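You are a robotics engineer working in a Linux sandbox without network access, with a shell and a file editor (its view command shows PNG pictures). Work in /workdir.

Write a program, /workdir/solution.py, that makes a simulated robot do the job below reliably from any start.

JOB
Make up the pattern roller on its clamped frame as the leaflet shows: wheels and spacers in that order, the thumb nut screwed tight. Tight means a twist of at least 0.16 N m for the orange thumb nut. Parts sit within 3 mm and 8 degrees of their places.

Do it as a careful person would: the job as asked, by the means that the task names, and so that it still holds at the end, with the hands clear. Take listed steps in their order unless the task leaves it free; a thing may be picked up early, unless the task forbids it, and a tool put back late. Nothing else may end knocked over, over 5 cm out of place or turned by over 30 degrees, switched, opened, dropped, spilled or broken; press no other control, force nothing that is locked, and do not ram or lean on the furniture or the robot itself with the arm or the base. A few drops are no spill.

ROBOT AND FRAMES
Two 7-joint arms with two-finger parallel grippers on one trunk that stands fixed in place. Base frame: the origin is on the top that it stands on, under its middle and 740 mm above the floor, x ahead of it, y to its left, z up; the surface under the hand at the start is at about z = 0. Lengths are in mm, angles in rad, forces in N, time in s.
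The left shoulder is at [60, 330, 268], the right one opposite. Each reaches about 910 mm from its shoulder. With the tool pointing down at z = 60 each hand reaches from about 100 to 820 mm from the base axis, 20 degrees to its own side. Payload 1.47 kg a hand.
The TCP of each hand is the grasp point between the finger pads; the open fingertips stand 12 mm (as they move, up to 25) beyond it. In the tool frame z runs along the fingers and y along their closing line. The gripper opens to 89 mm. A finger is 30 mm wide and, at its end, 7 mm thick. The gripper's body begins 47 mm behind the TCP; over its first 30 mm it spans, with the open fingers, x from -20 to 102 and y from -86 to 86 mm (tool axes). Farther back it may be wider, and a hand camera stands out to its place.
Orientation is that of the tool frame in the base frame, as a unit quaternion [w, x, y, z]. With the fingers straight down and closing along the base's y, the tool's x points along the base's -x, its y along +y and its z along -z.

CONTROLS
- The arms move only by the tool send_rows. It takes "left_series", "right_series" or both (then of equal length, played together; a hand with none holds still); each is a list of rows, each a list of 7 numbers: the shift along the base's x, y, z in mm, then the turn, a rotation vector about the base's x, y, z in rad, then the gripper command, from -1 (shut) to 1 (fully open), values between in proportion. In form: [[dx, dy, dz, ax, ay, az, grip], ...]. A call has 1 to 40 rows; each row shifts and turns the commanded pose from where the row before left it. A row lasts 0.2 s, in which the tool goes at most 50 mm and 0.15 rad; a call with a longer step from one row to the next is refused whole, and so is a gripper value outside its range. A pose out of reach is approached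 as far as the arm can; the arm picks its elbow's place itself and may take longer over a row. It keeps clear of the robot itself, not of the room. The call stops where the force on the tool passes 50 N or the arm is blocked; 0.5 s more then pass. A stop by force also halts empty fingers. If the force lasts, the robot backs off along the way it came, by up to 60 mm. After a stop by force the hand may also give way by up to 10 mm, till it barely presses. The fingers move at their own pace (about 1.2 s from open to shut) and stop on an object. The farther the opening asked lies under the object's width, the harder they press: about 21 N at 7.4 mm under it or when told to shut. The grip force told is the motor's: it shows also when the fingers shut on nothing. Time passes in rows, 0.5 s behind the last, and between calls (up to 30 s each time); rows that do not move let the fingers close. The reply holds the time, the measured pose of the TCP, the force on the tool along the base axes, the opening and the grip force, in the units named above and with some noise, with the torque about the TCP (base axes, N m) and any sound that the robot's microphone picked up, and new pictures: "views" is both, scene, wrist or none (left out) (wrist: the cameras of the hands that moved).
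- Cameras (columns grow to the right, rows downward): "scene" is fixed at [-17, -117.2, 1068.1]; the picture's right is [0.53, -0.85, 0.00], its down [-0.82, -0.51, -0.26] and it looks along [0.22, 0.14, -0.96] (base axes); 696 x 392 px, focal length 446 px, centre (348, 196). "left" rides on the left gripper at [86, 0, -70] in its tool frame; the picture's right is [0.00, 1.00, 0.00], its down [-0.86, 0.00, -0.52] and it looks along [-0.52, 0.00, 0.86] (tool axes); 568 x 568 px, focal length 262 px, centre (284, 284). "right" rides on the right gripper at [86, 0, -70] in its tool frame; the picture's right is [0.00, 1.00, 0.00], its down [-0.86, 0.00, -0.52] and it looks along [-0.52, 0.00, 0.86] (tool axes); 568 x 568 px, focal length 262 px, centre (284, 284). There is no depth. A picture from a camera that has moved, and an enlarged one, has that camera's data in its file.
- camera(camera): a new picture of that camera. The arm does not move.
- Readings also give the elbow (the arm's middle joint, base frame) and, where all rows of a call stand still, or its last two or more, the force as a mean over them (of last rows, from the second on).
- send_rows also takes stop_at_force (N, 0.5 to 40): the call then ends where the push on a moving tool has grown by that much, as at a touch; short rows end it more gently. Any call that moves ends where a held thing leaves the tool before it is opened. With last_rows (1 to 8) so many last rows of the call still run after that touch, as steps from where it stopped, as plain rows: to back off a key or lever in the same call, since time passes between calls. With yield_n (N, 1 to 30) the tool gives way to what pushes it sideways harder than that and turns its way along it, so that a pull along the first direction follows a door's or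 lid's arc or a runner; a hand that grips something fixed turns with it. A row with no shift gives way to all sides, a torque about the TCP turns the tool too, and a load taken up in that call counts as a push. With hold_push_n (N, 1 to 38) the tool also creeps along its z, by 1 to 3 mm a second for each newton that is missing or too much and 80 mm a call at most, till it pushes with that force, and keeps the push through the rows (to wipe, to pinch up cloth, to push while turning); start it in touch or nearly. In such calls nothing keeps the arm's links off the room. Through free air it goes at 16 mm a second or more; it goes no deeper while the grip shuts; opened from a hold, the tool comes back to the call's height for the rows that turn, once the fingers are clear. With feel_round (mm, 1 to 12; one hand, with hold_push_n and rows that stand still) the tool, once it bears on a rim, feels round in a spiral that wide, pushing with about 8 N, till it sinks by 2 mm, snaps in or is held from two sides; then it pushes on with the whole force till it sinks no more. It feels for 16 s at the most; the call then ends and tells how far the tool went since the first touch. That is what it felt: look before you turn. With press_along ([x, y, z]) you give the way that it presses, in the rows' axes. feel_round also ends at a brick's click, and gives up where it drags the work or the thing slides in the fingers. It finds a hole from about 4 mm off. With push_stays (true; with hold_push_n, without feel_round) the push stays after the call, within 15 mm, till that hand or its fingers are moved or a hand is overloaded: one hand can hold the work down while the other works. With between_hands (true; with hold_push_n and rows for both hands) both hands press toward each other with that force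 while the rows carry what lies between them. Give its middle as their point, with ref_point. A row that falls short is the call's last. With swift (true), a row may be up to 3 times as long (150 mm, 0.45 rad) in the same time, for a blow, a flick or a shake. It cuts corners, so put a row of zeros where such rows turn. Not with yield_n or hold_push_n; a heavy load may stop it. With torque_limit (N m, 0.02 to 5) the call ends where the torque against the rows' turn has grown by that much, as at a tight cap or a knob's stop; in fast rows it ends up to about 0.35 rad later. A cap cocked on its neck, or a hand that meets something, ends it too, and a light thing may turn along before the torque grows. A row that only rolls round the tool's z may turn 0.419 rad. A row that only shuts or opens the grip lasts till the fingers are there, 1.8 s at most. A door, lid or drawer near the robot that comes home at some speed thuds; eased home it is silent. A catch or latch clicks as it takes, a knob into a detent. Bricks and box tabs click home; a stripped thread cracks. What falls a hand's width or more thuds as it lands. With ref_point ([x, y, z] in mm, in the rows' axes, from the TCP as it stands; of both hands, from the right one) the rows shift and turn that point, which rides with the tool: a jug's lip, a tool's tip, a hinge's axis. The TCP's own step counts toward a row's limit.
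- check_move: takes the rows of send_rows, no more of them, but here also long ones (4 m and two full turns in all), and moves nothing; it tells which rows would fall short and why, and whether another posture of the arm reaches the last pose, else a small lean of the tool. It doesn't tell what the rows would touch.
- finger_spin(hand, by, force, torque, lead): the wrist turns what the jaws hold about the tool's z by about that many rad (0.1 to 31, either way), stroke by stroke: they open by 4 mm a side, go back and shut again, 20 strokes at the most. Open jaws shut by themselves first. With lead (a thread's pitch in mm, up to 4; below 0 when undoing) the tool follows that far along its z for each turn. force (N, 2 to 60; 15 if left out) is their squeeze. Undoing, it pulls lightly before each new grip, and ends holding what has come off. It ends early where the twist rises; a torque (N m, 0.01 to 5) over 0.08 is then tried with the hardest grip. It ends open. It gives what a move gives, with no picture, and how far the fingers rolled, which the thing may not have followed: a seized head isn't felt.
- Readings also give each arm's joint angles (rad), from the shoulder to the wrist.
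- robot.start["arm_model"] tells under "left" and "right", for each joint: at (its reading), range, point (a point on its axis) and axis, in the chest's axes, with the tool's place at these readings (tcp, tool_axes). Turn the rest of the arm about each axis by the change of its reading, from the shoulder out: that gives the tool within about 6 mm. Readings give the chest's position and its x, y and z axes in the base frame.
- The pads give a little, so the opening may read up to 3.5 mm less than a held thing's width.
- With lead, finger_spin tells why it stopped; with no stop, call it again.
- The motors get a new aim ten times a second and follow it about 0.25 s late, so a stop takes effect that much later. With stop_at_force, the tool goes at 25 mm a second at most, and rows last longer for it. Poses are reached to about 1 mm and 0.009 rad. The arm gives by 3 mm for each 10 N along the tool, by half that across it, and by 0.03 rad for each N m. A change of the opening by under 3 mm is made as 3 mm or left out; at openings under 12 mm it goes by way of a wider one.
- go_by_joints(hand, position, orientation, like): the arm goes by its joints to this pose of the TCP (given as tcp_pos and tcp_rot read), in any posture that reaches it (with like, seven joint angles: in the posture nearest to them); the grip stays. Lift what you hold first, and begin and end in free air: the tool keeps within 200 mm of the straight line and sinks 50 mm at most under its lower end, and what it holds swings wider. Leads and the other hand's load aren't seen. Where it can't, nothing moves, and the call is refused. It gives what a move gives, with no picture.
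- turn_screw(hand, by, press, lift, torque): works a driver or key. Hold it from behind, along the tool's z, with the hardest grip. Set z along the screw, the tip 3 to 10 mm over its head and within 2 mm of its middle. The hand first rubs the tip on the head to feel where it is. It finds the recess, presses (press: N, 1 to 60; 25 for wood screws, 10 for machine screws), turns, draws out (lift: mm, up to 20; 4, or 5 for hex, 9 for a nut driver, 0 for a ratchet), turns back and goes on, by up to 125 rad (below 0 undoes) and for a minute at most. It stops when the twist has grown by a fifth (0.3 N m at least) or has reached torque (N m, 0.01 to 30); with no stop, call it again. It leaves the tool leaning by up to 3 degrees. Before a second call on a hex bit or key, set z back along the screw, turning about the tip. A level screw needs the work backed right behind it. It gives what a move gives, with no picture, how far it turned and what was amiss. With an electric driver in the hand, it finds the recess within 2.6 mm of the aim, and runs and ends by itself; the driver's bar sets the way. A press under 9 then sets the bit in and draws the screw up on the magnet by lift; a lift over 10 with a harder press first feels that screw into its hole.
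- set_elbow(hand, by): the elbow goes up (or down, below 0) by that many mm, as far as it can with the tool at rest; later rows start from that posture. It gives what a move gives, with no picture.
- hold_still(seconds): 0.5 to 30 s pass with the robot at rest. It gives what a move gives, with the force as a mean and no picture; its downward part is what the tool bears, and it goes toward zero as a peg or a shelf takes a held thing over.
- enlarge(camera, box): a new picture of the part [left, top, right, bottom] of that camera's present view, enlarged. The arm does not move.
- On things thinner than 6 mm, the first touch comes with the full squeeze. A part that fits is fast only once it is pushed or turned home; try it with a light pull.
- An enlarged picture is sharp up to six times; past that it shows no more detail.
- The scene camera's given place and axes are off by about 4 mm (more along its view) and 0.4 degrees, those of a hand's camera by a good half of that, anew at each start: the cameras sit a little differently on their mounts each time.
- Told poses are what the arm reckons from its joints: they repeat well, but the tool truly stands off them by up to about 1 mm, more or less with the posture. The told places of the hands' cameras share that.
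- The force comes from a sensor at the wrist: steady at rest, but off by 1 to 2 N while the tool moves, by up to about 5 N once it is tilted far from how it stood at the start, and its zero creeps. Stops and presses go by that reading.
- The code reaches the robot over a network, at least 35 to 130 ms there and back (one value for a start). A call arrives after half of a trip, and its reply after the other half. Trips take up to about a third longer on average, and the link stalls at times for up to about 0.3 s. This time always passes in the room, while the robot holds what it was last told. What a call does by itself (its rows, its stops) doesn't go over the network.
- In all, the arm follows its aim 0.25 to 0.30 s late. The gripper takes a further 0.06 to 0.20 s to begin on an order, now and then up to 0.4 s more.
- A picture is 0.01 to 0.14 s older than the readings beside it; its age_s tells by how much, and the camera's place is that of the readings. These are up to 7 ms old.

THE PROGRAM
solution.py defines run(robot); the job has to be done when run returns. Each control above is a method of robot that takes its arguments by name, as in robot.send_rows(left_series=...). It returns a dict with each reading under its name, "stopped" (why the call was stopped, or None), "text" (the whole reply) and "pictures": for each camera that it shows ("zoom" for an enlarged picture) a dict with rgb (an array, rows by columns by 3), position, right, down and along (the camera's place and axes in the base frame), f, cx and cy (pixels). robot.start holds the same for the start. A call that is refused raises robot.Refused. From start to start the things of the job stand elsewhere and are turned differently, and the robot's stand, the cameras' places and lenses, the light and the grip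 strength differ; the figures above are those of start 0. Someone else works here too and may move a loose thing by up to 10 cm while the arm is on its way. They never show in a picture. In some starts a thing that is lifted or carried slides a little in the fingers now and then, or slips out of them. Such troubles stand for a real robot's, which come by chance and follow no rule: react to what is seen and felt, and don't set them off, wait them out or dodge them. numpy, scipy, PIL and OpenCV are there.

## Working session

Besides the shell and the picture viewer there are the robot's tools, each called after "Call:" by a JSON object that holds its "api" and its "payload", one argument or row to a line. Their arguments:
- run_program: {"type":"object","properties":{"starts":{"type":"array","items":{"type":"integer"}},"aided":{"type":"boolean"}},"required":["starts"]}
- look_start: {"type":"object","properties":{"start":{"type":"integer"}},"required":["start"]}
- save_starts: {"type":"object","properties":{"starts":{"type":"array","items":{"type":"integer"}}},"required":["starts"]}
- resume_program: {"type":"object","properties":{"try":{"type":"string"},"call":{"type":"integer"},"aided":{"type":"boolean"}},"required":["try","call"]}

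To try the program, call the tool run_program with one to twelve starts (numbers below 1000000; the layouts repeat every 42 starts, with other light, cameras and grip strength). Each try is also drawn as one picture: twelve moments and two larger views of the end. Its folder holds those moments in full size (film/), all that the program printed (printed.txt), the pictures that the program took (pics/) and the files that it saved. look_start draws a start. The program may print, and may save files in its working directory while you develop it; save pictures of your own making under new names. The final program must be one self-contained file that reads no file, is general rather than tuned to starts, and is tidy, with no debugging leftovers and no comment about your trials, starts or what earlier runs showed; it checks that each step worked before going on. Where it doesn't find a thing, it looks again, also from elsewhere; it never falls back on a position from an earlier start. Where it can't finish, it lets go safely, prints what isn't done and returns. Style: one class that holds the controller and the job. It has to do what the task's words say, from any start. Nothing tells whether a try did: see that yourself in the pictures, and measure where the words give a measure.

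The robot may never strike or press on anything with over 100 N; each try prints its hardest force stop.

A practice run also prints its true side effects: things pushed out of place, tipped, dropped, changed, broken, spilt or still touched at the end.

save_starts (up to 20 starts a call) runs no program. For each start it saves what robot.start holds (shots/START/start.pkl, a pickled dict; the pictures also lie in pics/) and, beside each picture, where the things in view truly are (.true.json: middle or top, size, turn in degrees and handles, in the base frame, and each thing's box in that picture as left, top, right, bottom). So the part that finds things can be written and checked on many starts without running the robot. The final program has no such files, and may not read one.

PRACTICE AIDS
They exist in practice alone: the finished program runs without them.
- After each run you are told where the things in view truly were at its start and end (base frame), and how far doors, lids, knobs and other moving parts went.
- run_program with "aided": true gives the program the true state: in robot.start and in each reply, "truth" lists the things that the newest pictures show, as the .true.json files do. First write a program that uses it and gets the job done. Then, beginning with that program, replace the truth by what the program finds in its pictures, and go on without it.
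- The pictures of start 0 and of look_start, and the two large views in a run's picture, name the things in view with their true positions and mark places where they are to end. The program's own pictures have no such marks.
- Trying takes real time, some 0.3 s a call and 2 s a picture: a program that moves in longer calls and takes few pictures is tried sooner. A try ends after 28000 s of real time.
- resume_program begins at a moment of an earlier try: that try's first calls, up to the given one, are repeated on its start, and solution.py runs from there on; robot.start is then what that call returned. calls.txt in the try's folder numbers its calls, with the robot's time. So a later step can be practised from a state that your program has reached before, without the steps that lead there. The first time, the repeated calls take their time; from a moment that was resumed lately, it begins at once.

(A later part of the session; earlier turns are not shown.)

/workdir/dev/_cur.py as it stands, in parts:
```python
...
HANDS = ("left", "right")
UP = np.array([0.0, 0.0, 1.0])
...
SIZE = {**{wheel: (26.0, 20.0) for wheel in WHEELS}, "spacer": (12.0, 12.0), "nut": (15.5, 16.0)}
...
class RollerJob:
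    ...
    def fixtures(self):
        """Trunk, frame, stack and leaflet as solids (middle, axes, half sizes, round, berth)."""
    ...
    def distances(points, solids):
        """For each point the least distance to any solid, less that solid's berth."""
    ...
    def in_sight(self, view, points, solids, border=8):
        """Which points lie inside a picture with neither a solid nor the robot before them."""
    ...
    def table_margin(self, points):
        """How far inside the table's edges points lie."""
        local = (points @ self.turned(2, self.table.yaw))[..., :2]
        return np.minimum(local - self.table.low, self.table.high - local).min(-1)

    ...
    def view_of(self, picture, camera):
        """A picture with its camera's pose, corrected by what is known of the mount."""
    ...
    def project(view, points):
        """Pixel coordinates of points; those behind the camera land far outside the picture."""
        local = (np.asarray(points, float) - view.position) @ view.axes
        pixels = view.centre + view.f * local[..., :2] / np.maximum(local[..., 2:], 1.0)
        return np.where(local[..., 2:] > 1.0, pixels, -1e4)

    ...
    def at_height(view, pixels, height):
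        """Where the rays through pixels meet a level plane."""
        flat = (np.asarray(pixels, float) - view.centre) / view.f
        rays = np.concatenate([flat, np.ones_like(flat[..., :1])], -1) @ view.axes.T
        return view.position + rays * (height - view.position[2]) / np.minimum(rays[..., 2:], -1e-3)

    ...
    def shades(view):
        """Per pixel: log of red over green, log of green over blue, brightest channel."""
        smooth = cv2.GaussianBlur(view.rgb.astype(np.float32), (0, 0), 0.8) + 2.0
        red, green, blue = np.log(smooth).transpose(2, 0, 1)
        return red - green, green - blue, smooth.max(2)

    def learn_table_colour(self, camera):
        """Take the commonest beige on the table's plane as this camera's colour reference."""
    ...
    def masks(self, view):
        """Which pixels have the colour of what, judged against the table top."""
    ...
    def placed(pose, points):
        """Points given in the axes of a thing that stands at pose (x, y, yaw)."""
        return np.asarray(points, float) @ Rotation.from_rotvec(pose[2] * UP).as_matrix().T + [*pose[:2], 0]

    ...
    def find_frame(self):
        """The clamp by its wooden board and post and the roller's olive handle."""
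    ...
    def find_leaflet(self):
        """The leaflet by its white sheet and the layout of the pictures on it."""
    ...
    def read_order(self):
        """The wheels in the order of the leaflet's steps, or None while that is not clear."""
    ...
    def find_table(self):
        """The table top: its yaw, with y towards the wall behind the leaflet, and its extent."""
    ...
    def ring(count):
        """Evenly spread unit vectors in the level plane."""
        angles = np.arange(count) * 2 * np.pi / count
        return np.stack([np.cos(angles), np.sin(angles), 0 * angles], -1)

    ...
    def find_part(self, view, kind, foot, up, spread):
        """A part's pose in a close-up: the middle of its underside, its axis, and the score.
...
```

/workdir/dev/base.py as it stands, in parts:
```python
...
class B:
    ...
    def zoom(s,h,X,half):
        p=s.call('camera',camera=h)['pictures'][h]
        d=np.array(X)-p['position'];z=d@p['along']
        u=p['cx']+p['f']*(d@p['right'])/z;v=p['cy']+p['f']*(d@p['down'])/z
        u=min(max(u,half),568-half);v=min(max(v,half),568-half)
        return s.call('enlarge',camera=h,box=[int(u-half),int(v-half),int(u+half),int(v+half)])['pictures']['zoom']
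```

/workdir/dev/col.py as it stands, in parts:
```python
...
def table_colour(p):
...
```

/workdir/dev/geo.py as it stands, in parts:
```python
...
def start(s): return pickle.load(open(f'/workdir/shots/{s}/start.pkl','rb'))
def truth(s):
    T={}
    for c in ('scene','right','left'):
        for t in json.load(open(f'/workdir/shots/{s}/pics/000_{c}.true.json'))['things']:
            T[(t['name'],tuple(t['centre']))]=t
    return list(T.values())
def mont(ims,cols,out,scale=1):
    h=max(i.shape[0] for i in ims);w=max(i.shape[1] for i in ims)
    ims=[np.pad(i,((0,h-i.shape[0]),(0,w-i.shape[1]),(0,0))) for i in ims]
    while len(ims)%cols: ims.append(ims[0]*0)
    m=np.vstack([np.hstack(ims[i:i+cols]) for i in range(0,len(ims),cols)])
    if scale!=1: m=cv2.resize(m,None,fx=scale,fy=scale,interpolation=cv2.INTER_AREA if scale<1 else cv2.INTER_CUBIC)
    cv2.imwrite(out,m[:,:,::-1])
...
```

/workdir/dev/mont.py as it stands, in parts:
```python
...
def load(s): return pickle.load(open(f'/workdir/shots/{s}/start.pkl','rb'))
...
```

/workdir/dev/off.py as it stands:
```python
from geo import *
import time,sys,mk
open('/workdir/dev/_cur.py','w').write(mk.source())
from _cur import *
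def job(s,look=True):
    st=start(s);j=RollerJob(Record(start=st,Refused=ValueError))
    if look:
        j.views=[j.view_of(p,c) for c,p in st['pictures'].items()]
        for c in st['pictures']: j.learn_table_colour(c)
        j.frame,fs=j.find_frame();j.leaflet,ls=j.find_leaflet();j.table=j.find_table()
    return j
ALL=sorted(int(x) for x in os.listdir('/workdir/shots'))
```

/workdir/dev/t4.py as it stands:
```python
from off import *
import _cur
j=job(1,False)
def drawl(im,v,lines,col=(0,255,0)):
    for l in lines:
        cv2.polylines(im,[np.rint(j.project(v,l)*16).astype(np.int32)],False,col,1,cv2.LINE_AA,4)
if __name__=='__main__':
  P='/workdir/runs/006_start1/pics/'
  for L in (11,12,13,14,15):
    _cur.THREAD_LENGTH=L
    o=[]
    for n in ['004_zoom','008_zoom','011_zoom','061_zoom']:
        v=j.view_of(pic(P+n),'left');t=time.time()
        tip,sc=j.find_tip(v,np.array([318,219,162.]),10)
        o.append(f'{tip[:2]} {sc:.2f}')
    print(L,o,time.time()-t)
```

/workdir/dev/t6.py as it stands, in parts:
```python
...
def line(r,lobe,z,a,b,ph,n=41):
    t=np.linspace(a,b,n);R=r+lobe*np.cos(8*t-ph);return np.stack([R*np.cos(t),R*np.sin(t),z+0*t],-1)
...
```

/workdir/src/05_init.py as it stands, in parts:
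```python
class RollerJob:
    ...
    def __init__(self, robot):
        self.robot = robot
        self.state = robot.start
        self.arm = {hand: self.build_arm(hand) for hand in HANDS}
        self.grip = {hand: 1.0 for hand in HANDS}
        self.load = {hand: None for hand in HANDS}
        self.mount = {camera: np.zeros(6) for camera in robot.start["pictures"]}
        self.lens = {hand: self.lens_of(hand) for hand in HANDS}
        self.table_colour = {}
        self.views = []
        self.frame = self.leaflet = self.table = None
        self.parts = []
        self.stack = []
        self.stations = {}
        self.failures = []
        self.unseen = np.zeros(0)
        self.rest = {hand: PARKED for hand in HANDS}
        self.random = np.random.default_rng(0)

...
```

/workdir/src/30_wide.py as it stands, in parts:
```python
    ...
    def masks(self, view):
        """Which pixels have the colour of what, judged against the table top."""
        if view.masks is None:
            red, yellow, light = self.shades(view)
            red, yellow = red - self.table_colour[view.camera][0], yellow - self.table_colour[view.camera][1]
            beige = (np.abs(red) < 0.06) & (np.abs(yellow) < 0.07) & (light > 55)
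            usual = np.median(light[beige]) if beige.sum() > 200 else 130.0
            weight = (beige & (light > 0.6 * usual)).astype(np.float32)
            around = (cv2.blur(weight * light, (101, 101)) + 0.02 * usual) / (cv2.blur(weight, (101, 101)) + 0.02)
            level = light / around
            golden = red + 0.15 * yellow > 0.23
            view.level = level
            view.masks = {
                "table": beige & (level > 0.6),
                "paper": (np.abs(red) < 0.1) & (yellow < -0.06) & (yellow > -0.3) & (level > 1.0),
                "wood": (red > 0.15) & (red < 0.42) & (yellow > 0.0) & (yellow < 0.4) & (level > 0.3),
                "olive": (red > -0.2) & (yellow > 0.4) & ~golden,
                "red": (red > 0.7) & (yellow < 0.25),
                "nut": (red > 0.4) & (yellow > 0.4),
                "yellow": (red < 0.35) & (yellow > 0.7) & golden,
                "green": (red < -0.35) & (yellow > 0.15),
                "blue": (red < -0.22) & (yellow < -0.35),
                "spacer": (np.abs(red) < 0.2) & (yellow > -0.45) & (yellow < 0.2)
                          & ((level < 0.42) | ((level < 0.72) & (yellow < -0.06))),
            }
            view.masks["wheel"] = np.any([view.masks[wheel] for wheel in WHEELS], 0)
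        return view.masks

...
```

```bash
cd /workdir/dev; ls ../runs/015_start1/pics ../runs/016_start1/pics | grep zoom.png; cut -c1-260 ../runs/016_start1/log.txt | tail -30; cat probe2.py
```

```text
265_zoom.png
267_zoom.png
270_zoom.png
273_zoom.png
276_zoom.png
279_zoom.png
280_zoom.png
283_zoom.png
286_zoom.png
299_zoom.png
right_force: [-0.2, 0.5, -0.4]
right_mean force: [-0.15, 0.56, -0.49]
right_ft_torque: [-0.08, -0.03, 0.01]
right_gripper_width: 45.6
right_grip_force: 0.1
right_joint angles: [0.822, 0.546, 0.421, 1.491, -0.25, 1.155, 0.03]
right_elbow: [176.1, -174.1, 493.0]
chest position: [-0.1, -0.4, 268.0]
chest axes: [[1.0, 0.0, 0.0], [0.0, 1.0, 0.0], [0.0, 0.0, 1.0]]
fingers rolled: 12.252
strokes: 7
stopped: the twist at the wrist rose to the torque asked for
203 517.1 send_rows r {} [0. 0. 0.]  -> [314.5 222.6 177. ] F [0.0, 0.5, -0.2] Tz 0.01 w 30.8 28.1 
204 518.2 send_rows r {'torque_limit': 0.17} [0. 0. 0.]  -> [314.5 222.6 177. ] F [-0.2, 0.4, -0.6] Tz -0.04 w 30.8 27.3 {'stopped': 'stopped in row 3 (right hand): the torque grew by the amount asked; the commanded pose is now the measured one', 'stopped in r
205 enlarge {'camera': 'right', 'box': [209, 272, 362, 426]}
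    [{'name': 'orange thumb nut', 'centre': [315.0, 223.0, 157.0], 'size': [31.0, 31.0, 16.0], 'yaw': 158.0, 'tilt': 0, 'foot_top_z': [149.0, 165.0]}] [ 0.82  0.55  0.42  1.49 -0.25  1.16  0.04]
206 519.4 send_rows r {} [0. 0. 0.]  -> [314.5 222.6 177. ] F [-0.1, 0.6, -0.7] Tz 0.28 w 30.8 27.6 
207 520.6 send_rows r {} [0. 0. 0.]  -> [314.5 222.6 176.9] F [-0.3, 0.6, -0.7] Tz 0.28 w 30.8 27.8 
208 521.8 send_rows r {} [0. 0. 0.]  -> [314.5 222.6 176.9] F [-0.2, 0.7, -0.8] Tz 0.24 w 30.8 28.4 
209 523.0 send_rows r {} [0. 0. 0.]  -> [314.5 222.6 176.9] F [-0.1, 0.7, -0.5] Tz 0.27 w 30.8 28.0 
210 524.1 send_rows r {} [0. 0. 0.]  -> [314.5 222.6 176.9] F [-0.2, 1.0, -0.5] Tz 0.27 w 30.8 27.9 
211 525.3 send_rows r {} [0. 0. 0.]  -> [314.5 222.6 176.8] F [0.0, 0.9, -0.8] Tz 0.26 w 30.8 28.2 
212 526.5 send_rows r {} [0. 0. 0.]  -> [314.5 222.7 176.8] F [-0.1, 0.7, -0.3] Tz 0.23 w 30.8 28.2 
213 527.7 send_rows r {} [0. 0. 0.]  -> [314.5 222.5 176.8] F [0.0, 0.5, -0.2] Tz 0.29 w 30.8 27.9 
214 528.9 send_rows r {} [0. 0. 0.]  -> [314.5 222.5 176.8] F [0.2, 0.3, -0.2] Tz 0.33 w 30.8 28.3 
215 530.1 send_rows r {} [0. 0. 0.]  -> [314.5 222.5 176.8] F [0.4, 0.8, -0.5] Tz 0.33 w 30.8 28.0 
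216 531.3 send_rows r {} [0. 0. 0.]  -> [314.5 222.6 176.8] F [0.2, 0.4, -0.5] Tz 0.3 w 30.8 27.5 
217 532.5 send_rows r {} [0. 0. 0.]  -> [314.6 222.6 176.8] F [0.6, 0.6, -0.5] Tz 0.28 w 30.8 27.3 
218 enlarge {'camera': 'right', 'box': [210, 272, 364, 426]}
    [{'name': 'orange thumb nut', 'centre': [315.0, 223.0, 157.0], 'size': [31.0, 31.0, 16.0], 'yaw': 151.0, 'tilt': 0, 'foot_top_z': [149.0, 165.0]}] [ 0.85  0.55  0.38  1.49 -0.23  1.16  0.25]
def run(robot):
    j=restore(robot,'/workdir/runs/014_start1/state_200.pkl');h='right';j.grip[h]=0.02
    def nut():
        j.close_up(h,j.stations[h].tip,30);log('   ',[t for t in j.truth if 'nut' in t['name']],j.posture(h))
    for by in (31,):
        r=j.call('finger_spin',hand=h,by=by,lead=1.25,torque=0.22);nut()
        log(r['text'])
    j.set_opening(h,0)
    for lim in (0.17,):
        j.rows(h,[[0,0,0,0,0,-0.01]]*20,torque_limit=lim);nut()
    for k in range(12):
        j.rows(h,[[0,0,0,0,0,-0.02],[0]*6,[0]*6])
    nut()
```

```bash
cd /workdir/dev; cat > t10.py <<'E'
from t4 import *
S=pickle.load(open('/workdir/runs/014_start1/state_200.pkl','rb'));j.mount=S['mount']
ims=[]
for f in sorted(glob.glob('/workdir/runs/01[56]_start1/pics/*zoom.png')):
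    v=j.view_of(pic(f),'right');tip=np.array([315.3,221.8,0])
    A=v.told[1]@j.lens['right'].told[1].T;p=v.told[0]-A@j.lens['right'].told[0]
    a=j.find_part(v,'nut',tip+152*UP,UP,(0,1,8,0));b=j.find_part(v,'nut',tip+152*UP,UP,(5,1,8,0))
    print(f[-30:],p,a[0],round(a[2],2),b[0],round(b[2],2),(b[0]-tip)@A[:,0])
    ims.append(v.rgb)
mont(ims,5,'/workdir/view/a.png',.55)
E
python3 t10.py; grep -o "foot_top_z[^}]*" ../runs/015_start1/log.txt
```

```text
s/015_start1/pics/265_zoom.png [315.28 221.91 189.3 ] [315.04 222.75 144.  ] 0.23 [316.89 222.32 160.  ] 0.63 -1.5247910559535116
s/015_start1/pics/267_zoom.png [314.45 221.7  185.54] [315.27 221.91 157.48] 0.68 [315.11 221.79 157.72] 0.68 0.25091234380456445
s/015_start1/pics/270_zoom.png [316.48 222.47 184.82] [315.18 222.21 156.21] 0.7 [315.83 222.37 156.89] 0.73 1.1185012113992419
s/015_start1/pics/273_zoom.png [316.38 222.39 184.14] [315.22 222.1  155.62] 0.72 [315.6  222.2  156.04] 0.74 1.0027908583642189
s/015_start1/pics/276_zoom.png [315.96 222.31 183.31] [315.23 222.06 154.25] 0.69 [315.67 222.18 154.72] 0.71 1.2852711212931176
s/015_start1/pics/279_zoom.png [316.15 222.39 180.17] [315.21 222.12 151.47] 0.72 [315.96 222.31 152.3 ] 0.75 1.3004642649273175
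s/016_start1/pics/280_zoom.png [316.15 222.41 180.26] [315.21 222.14 151.61] 0.72 [315.97 222.34 152.44] 0.75 1.3391093721015777
s/016_start1/pics/283_zoom.png [315.43 222.7  177.36] [315.37 221.78 149.33] 0.72 [315.57 222.43 150.08] 0.74 0.7179329043501839
s/016_start1/pics/286_zoom.png [315.49 222.75 177.39] [315.44 221.76 149.36] 0.7 [315.64 222.41 150.09] 0.73 0.670091161857004
s/016_start1/pics/299_zoom.png [315.74 222.76 176.93] [315.36 221.77 148.89] 0.68 [315.87 222.54 149.92] 0.71 0.846073407390416
foot_top_z': [157.0, 173.0]
foot_top_z': [156.0, 172.0]
foot_top_z': [155.0, 171.0]
foot_top_z': [154.0, 170.0]
foot_top_z': [152.0, 168.0]
```

View /workdir/view/a.png

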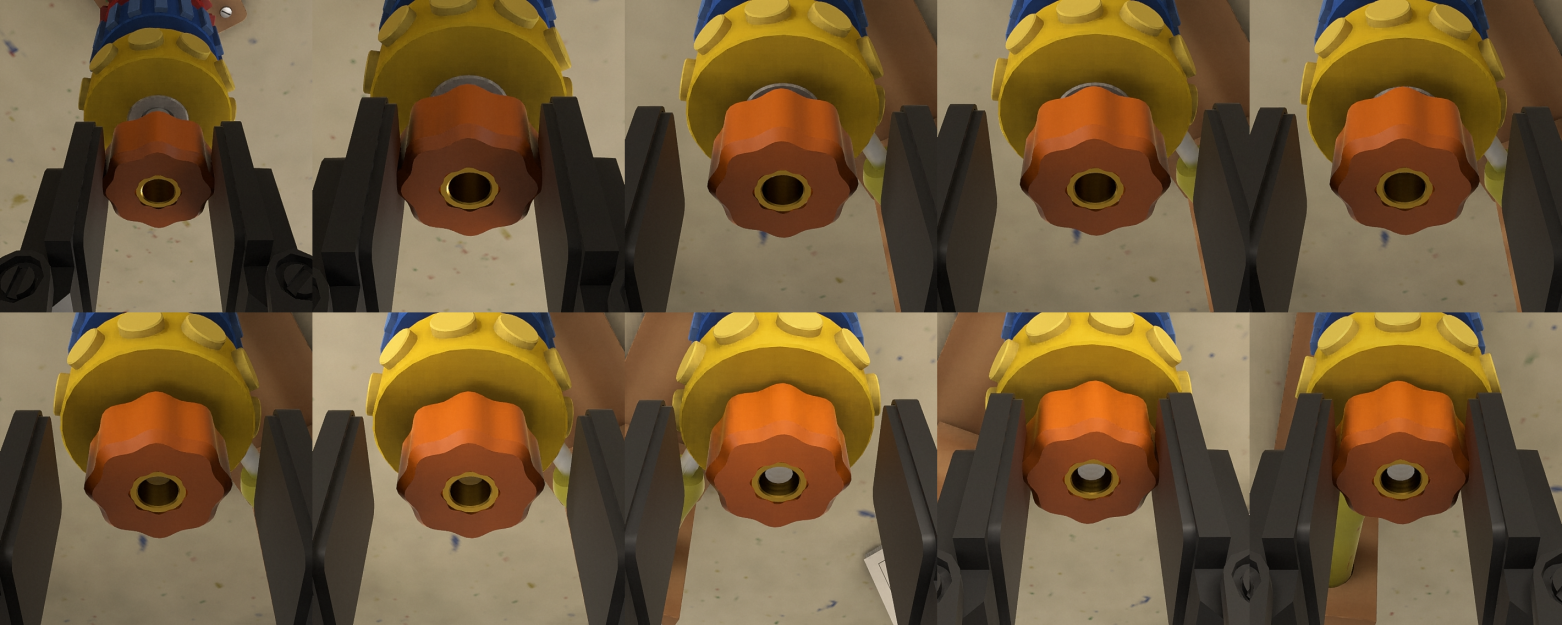

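```bash
cd /workdir; cat > src/50_survey.py <<'E'
    # ------------------------------------------------------------------ the loose parts

    def silhouette(self, view, kind, middle):
        """The outline in pixels that a part has when it lies flat with its middle at a point."""
        radius, height = SIZE[kind]
        rims = middle + np.vstack([radius * self.ring(16) + side * height / 2 * UP for side in (-1, 1)])
        return cv2.convexHull(self.project(view, rims).astype(np.float32))

    def spot_parts(self, view):
        """The parts on the table that a picture shows, by their colour, size and shape."""
        found, solids = [], self.fixtures()
        for kind, (radius, height) in SIZE.items():
            mask = cv2.morphologyEx(self.masks(view)[kind].astype(np.uint8), cv2.MORPH_CLOSE, np.ones((3, 3)))
            for contour in cv2.findContours(mask, cv2.RETR_EXTERNAL, cv2.CHAIN_APPROX_SIMPLE)[0]:
                corners = contour + np.array([(0.5, 0), (0, 0.5), (-0.5, 0), (0, -0.5)])
                blob = cv2.convexHull(corners.reshape(-1, 2).astype(np.float32))
                moments = cv2.moments(blob)
                if moments["m00"] < 25 or cv2.contourArea(contour) < 0.4 * moments["m00"]:
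                    continue
                middle = self.at_height(view, np.array([moments["m10"], moments["m01"]]) / moments["m00"], height / 2)
                distance = np.linalg.norm(middle - view.position)
                if distance > 4 * view.f or self.table_margin(middle) < 0:
                    continue
                expected = self.silhouette(view, kind, middle)
                shared = cv2.intersectConvexConvex(blob, expected)[0]
                match = shared / (moments["m00"] + cv2.contourArea(expected) - shared)
                if match > 0.5 and self.in_sight(view, middle + height / 2 * UP, solids)[0]:
                    error = 2 + 0.012 * distance + 1.5 * radius * (1 - match)
                    found.append(Record(kind=kind, middle=middle, error=error, match=match))
        return found

    def coverage(self, view, points):
        """For each point, the chance that a part lying there would be noticed in a view."""
        grain = np.linalg.norm(points - view.position, axis=-1) / view.f
        return self.in_sight(view, points, self.fixtures()) * np.clip(1.5 - grain / 3, 0, 0.95)

    def note_parts(self, view):
        """Bring the list of loose parts up to date with a picture."""
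        found, kept = self.spot_parts(view), []
        for part in self.parts:
            same = [other for other in found if other.kind == part.kind
                    and np.linalg.norm(other.middle - part.middle) < part.error + other.error]
            if same:
                again = min(same, key=lambda other: np.linalg.norm(other.middle - part.middle))
                found = [other for other in found if other is not again]
                if again.error < part.error + 3:
                    part.middle, part.error = again.middle, again.error
            if same or self.coverage(view, part.middle + (SIZE[part.kind][0] + part.error) * self.ring(8)).min() < 0.6:
                kept.append(part)
        self.parts = kept + found
        self.unseen *= 1 - self.coverage(view, self.spots + 10 * UP)
E
python3 - <<'E'
p='/workdir/src/05_init.py';s=open(p).read()
s=s.replace('''        self.unseen = np.zeros(0)
''','''        self.spots = np.stack(np.meshgrid(np.arange(-200, 1000, 20.0), np.arange(-900, 900, 20.0), 0.0), -1).reshape(-1, 3)
        self.unseen = np.ones(len(self.spots))
''')
open(p,'w').write(s)
E
cd dev; cat > t11.py <<'E'
from off import *
def kind(n): return {'black':'spacer','orange':'nut'}.get(n.split()[0],n.split()[0])
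J={}
if __name__=='__main__':
  for s in ALL:
    t0=time.time();j=job(s,False)
    j.views=[j.view_of(p,c) for c,p in j.robot.start['pictures'].items()]
    for c in j.robot.start['pictures']: j.learn_table_colour(c)
    j.frame,fs=j.find_frame();j.leaflet,ls=j.find_leaflet();j.table=j.find_table();J[s]=(j.frame,j.leaflet,j.table,j.table_colour)
    print(s,round(fs,2),round(ls,2),j.read_order(),round(time.time()-t0,1),flush=True)
  pickle.dump(J,open('fix.pkl','wb'))
E
python3 t11.py | awk '{print $1,$2,$3,($4=="None"?"None":$4$5$6$7),$NF}' | column -c 200
cat > t12.py <<'E'
from t11 import *
J=pickle.load(open('fix.pkl','rb'))
def quick(s):
    j=job(s,False);j.views=[j.view_of(p,c) for c,p in j.robot.start['pictures'].items()]
    j.frame,j.leaflet,j.table,j.table_colour=J[s];return j
if __name__=='__main__':
  E=[];FP=[];MISS=[]
  for s in ALL:
    j=quick(s);T=[(kind(t['name']),np.array(t['centre'])) for t in truth(s) if t['name']!='leaflet']
    for v in j.views:
        F=j.spot_parts(v)
        for p in F:
            d=min([np.linalg.norm(c-p.middle) for k,c in T if k==p.kind]+[999])
            if d>30: FP.append((s,v.camera,p.kind,p.middle,round(p.match,2),round(d)))
            else: E.append((d,p.error,p.match,p.kind=='spacer',v.camera=='scene'))
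        for k,c in T:
            if not any(p.kind==k and np.linalg.norm(c-p.middle)<30 for p in F):
                cov=j.coverage(v,c+(SIZE[k][0]+8)*j.ring(8)).min()
                if cov>0.6: MISS.append((s,v.camera,k,c,round(cov,2)))
  E=np.array(E);print(len(E),np.percentile(E[:,0]/E[:,1],(50,90,99,100)),np.percentile(E[:,2],(1,10,50,90)))
  print('FP',len(FP));[print(f) for f in FP];print('MISS',len(MISS));[print(f) for f in MISS]
  pickle.dump((FP,MISS),open('fp.pkl','wb'))
E
python3 t12.py
```

```text
813 [0.27 0.55 0.9  1.07] [0.54 0.67 0.81 0.9 ]
FP 8
(13, 'scene', 'spacer', array([ 21.13, 316.24,   6.  ]), 0.61, 399)
(17, 'scene', 'spacer', array([ 89.27, 286.61,   6.  ]), 0.54, 128)
(27, 'scene', 'spacer', array([   5.67, -309.69,    6.  ]), 0.61, 365)
(33, 'scene', 'spacer', array([ 73.94, 311.22,   6.  ]), 0.56, 99)
(33, 'left', 'spacer', array([212.15, 202.34,   6.  ]), 0.62, 157)
(36, 'scene', 'spacer', array([  96.54, -369.96,    6.  ]), 0.53, 266)
(37, 'scene', 'spacer', array([296.68, 244.6 ,   6.  ]), 0.62, 33)
(44, 'scene', 'spacer', array([ 515.73, -477.39,    6.  ]), 0.79, 469)
MISS 9
(5, 'right', 'nut', array([313.,  95.,   8.]), np.float64(0.88))
(10, 'right', 'spacer', array([ 247., -375.,    6.]), np.float64(0.95))
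(16, 'left', 'nut', array([339., 170.,   8.]), np.float64(0.9))
(21, 'scene', 'nut', array([ 143., -226.,    8.]), np.float64(0.9))
(24, 'right', 'nut', array([557.,  19.,   8.]), np.float64(0.87))
(28, 'right', 'nut', array([235.,  55.,   8.]), np.float64(0.92))
(32, 'right', 'nut', array([ 233., -300.,    8.]), np.float64(0.87))
(35, 'scene', 'yellow', array([211., 191.,  10.]), np.float64(0.73))
(35, 'scene', 'nut', array([346., -38.,   8.]), np.float64(0.87))bash: column: command not found
```

```bash
cd /workdir/dev; python3 t11.py > t11.txt; awk '{printf "%s:%s/%s/%s(%s)  ", $1,$2,$3,($4=="None"?"None":"ok"),$NF}' t11.txt; cut -d' ' -f4-7 t11.txt | sort | uniq -c | sort -rn | head -3; cat > t13.py <<'E'
from t12 import *
FP,MISS=pickle.load(open('fp.pkl','rb'));ims=[]
for s,cam,k,c,*r in FP+MISS:
    j=quick(s);v=[v for v in j.views if v.camera==cam][0];u=j.project(v,c)
    m=j.masks(v)[k].astype(np.uint8)*255
    a=cv2.resize(cv2.getRectSubPix(v.rgb,(44,44),tuple(map(float,u))),None,fx=4,fy=4,interpolation=cv2.INTER_NEAREST)
    b=cv2.resize(cv2.getRectSubPix(np.dstack([m]*3),(44,44),tuple(map(float,u))),None,fx=2,fy=2,interpolation=cv2.INTER_NEAREST)
    im=np.hstack([a,np.pad(b,((0,88),(0,0),(0,0)))]).copy();cv2.putText(im,f'{s}{cam[0]} {k}',(176,120),0,.4,(255,255,0));ims.append(im)
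mont(ims,6,'/workdir/view/a.png')
E
python3 t13.py
```

```text
0:0.86/0.55/ok(0.8)  1:0.73/0.72/ok(0.7)  2:0.78/0.64/ok(0.7)  3:0.86/0.5/ok(0.7)  4:0.88/0.55/None(0.6)  5:0.66/0.59/ok(0.7)  6:0.78/0.54/ok(0.6)  7:0.77/0.47/ok(0.7)  8:0.71/0.58/ok(0.7)  9:0.79/0.56/ok(0.6)  10:0.6/0.59/ok(0.7)  11:0.69/0.51/None(0.7)  12:0.76/0.57/ok(0.6)  13:0.67/0.58/None(0.6)  14:0.75/0.47/ok(0.6)  15:0.85/0.47/ok(0.6)  16:0.78/0.5/ok(0.7)  17:0.77/0.53/ok(0.6)  18:0.74/0.52/ok(0.6)  19:0.47/0.57/None(0.7)  20:0.85/0.49/None(0.6)  21:0.71/0.67/ok(0.7)  22:0.74/0.6/ok(0.7)  23:0.48/0.54/None(0.7)  24:0.78/0.61/ok(0.7)  25:0.62/0.62/None(0.7)  26:0.84/0.55/ok(0.6)  27:0.53/0.49/ok(0.6)  28:0.86/0.59/ok(0.7)  29:0.78/0.56/None(0.6)  30:0.69/0.55/ok(0.6)  31:0.89/0.52/None(0.6)  32:0.88/0.57/ok(0.6)  33:0.53/0.6/ok(0.6)  34:0.84/0.59/ok(0.6)  35:0.67/0.6/ok(0.7)  36:0.75/0.54/ok(0.7)  37:0.53/0.55/ok(0.6)  38:0.77/0.53/ok(0.6)  39:0.84/0.57/ok(0.6)  40:0.75/0.55/ok(0.7)  41:0.72/0.67/ok(0.7)  42:0.85/0.58/ok(0.6)  43:0.78/0.62/ok(0.7)  44:0.75/0.56/None(0.7)  45:0.76/0.55/ok(0.6)  84:0.85/0.49/ok(0.6)  85:0.5/0.46/ok(0.7)  86:0.48/0.54/ok(0.6)  126:0.86/0.59/ok(0.7)       40 ['green', 'red', 'blue', 'yellow']
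      5 None 0.7
      5 None 0.6
```

View /workdir/view/a.png

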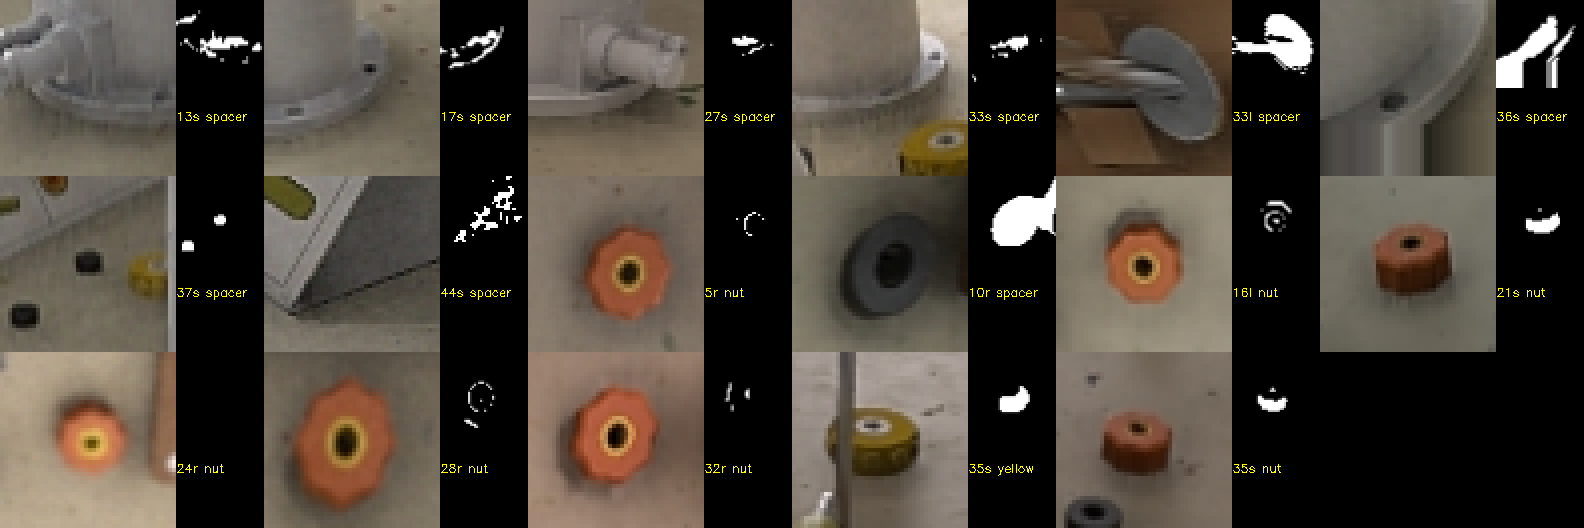

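```bash
cd /workdir/dev; cat > t14.py <<'E'
from t12 import *
C={};D=[]
for s in ALL:
    j=quick(s);T=[(kind(t['name']),np.array(t['centre'])) for t in truth(s) if t['name']!='leaflet']
    for k,c in T: D.append((min(np.linalg.norm((c-j.arm[h].shoulder)[:2]) for h in HANDS)-SIZE[k][0],j.distances(c[None],j.fixtures())[0]-SIZE[k][0],j.table_margin(c),s))
    for v in j.views:
        r,y,l=j.shades(v);r=r-j.table_colour[v.camera][0];y=y-j.table_colour[v.camera][1];j.masks(v)
        for k,c in T:
            if j.coverage(v,c+(SIZE[k][0]+4)*j.ring(8)).min()<0.5: continue
            m=np.zeros(r.shape,np.uint8);cv2.fillConvexPoly(m,np.rint(j.silhouette(v,k,c)).astype(np.int32),1);n=m.sum()
            m=cv2.dilate(m,np.ones((9,9)))>0
            key={'nut':r,'red':r,'spacer':-v.level,'green':-r,'blue':-y,'yellow':y}[k][m];o=np.argsort(-key)[int(.1*n):int(.65*n)]
            C.setdefault(k,[]).append([np.percentile(a[m][o],(10,90)) for a in (r,y,v.level)])
for k,a in C.items():
    a=np.array(a);print(k,len(a),*[f"{n} {np.percentile(a[:,i,0],(0,3,20))}..{np.percentile(a[:,i,1],(80,97,100))}" for i,n in enumerate('ryl')])
D=np.array(D);print(np.sort(D[:,:3],0)[:8].T)
import matplotlib
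E
python3 t14.py 2>&1 | grep -v matplotlib
```

```text
green 81 r [-0.9  -0.85 -0.83]..[-0.35 -0.28 -0.26] y [-0.62  0.17  0.25]..[0.58 0.61 0.65] l [0.21 0.26 0.32]..[0.73 0.79 0.81]
spacer 278 r [-0.1  -0.08 -0.06]..[0.04 0.08 0.18] y [-0.23 -0.19 -0.17]..[0.06 0.16 0.94] l [0.13 0.16 0.19]..[0.43 0.54 0.81]
red 79 r [0.48 0.55 0.66]..[1.22 1.25 1.26] y [-0.14 -0.12 -0.1 ]..[0.   0.06 0.07] l [0.37 0.4  0.52]..[0.99 1.03 1.07]
blue 96 r [-0.68 -0.66 -0.62]..[-0.21 -0.14 -0.09] y [-0.83 -0.81 -0.8 ]..[-0.47 -0.37 -0.3 ] l [0.24 0.25 0.31]..[0.89 0.96 0.97]
yellow 95 r [0.07 0.08 0.09]..[0.15 0.17 0.18] y [0.27 0.41 0.55]..[1.36 1.47 1.61] l [0.43 0.45 0.59]..[1.19 1.27 1.33]
nut 69 r [0.29 0.37 0.41]..[0.63 0.65 0.67] y [0.12 0.14 0.3 ]..[0.8  0.86 0.95] l [0.43 0.47 0.57]..[1.17 1.3  1.4 ]
[[ 91.09  95.49 100.45 102.25 104.45 109.42 109.53 109.53]
 [-29.8   -6.53  -3.96  -3.22  -1.52  -0.75  -0.69  -0.35]
 [132.94 133.72 135.04 141.23 142.32 150.76 152.75 153.36]]
Traceback (most recent call last):
  File "/workdir/dev/t14.py", line 17, in <module>
```

```bash
cd /workdir/dev; cat > t15.py <<'E'
from t12 import *
img=np.zeros((800,800,3),np.float32)
def put(r,y,ch):
    h=np.histogram2d(y,r,800,((-.3,1.3),(-.2,1.4)))[0];img[:,:,ch]+=h/max(len(r),1)
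for s in ALL:
    j=quick(s);T=[(kind(t['name']),np.array(t['centre'])) for t in truth(s) if t['name']!='leaflet']
    for k,c in T:
        d=j.distances(c[None],j.fixtures())[0]-SIZE[k][0]
        if d<0: print(s,k,c,round(d,1),int(np.argmin([j.distances(c[None],[x])[0] for x in j.fixtures()])),j.placed((0,0,-j.leaflet[2]),c-[*j.leaflet[:2],0]))
    for v in j.views:
        r,y,l=j.shades(v);r=r-j.table_colour[v.camera][0];y=y-j.table_colour[v.camera][1];j.masks(v)
        for k,c in T:
            if k not in('nut','red') or j.coverage(v,c+(SIZE[k][0]+4)*j.ring(8)).min()<0.5: continue
            m=np.zeros(r.shape,np.uint8);cv2.fillConvexPoly(m,np.rint(j.silhouette(v,k,c)).astype(np.int32),1);n=m.sum()
            m=cv2.dilate(m,np.ones((9,9)))>0
            o=np.argsort(-r[m])[:int(.7*n)];put(r[m][o],y[m][o],0 if k=='nut' else 2)
        P=j.placed(j.frame,[(x,yy,12) for x in range(-40,180,2) for yy in range(-30,31,2)])
        u=j.project(v,P);ok=np.all((u>0)&(u<2*v.half-1),1);u=u[ok].astype(int)
        if len(u)>500: put(r[u[:,1],u[:,0]],y[u[:,1],u[:,0]],1)
img=cv2.GaussianBlur(img,(0,0),3);img=np.clip((img/0.004)**.45*255,0,255).astype(np.uint8)
for t in np.arange(-.2,1.3,.2):
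    x=int((t+.2)*500);cv2.line(img,(x,0),(x,799),(70,70,70));cv2.putText(img,f'{t:.1f}',(x,12),0,.4,(255,255,255))
    x=int((t+.3)*500);cv2.line(img,(0,x),(799,x),(70,70,70));cv2.putText(img,f'{t:.1f}',(0,x),0,.4,(255,255,255))
mont([img],1,'/workdir/view/a.png')
E
python3 t15.py
```

```text
0 nut [268. -10.   8.] -6.5 6 [ 123.17 -163.92    8.  ]
5 spacer [273. 256.   6.] -0.8 6 [ 106.69 -260.11    6.  ]
15 yellow [ 334. -165.   10.] -0.4 6 [  98.65 -153.55   10.  ]
33 red [236.  -4.  10.] -29.8 6 [  72.76 -278.34   10.  ]
38 yellow [458.  17.  10.] -1.5 6 [ 191.36 -109.08   10.  ]
42 nut [268. -10.   8.] -4.0 6 [ 125.91 -165.88    8.  ]
84 nut [268. -10.   8.] -0.7 6 [ 125.79 -162.89    8.  ]
126 nut [268. -10.   8.] -3.2 6 [ 127.97 -166.08    8.  ]
```

View /workdir/view/a.png

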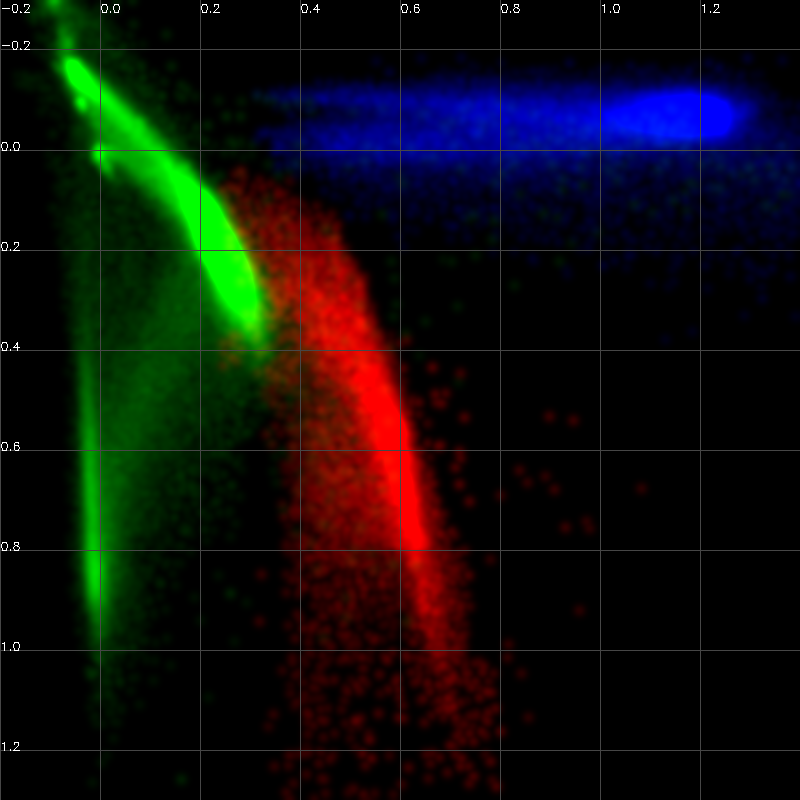

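```bash
cd /workdir; python3 - <<'E'
p='/workdir/src/30_wide.py';s=open(p).read()
s=s.replace('''"red": (red > 0.7) & (yellow < 0.25),''','''"red": (red > 0.55) & (yellow < 0.1),''')
s=s.replace('''"nut": (red > 0.4) & (yellow > 0.4),''','''"nut": (red > 0.36) & (red < 0.8) & (yellow > 0.1),''')
s=s.replace('''"wood": (red > 0.15) & (red < 0.42)''','''"wood": (red > 0.15) & (red < 0.36)''')
open(p,'w').write(s)
E
cd dev; cat > t16.py <<'E'
from t12 import *
def boxes(j,v,im,col=(0,255,0)):
    for mid,ax,half,rnd,_ in j.fixtures()[6:]:
        half=np.array((half[0],half[0],half[2]) if rnd else half)
        if rnd:
            L=[np.vstack([j.ring(16),j.ring(16)[:1]])*half[0]+mid+s*half[2]*UP for s in(-1,1)]
        else:
            C=np.array([[a,b,c] for a in(-1,1) for b in(-1,1) for c in(-1,1)]);L=[(np.array([p,q])*half)@ax.T+mid for p in C for q in C if np.abs(p-q).sum()==2]
        for l in L:
            u=j.project(v,l)
            if u.min()>-3000 and u.max()<5000: cv2.polylines(im,[np.rint(u*16).astype(np.int32)],False,col,1,cv2.LINE_AA,4)
if __name__=='__main__':
  ims=[]
  for s in map(int,sys.argv[1:]):
    j=quick(s)
    for v in j.views:
        im=v.rgb.copy();boxes(j,v,im);ims.append(im)
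  mont(ims,3,'/workdir/view/a.png',.85)
E
python3 t16.py 33 0
```

```text
(no output)
```

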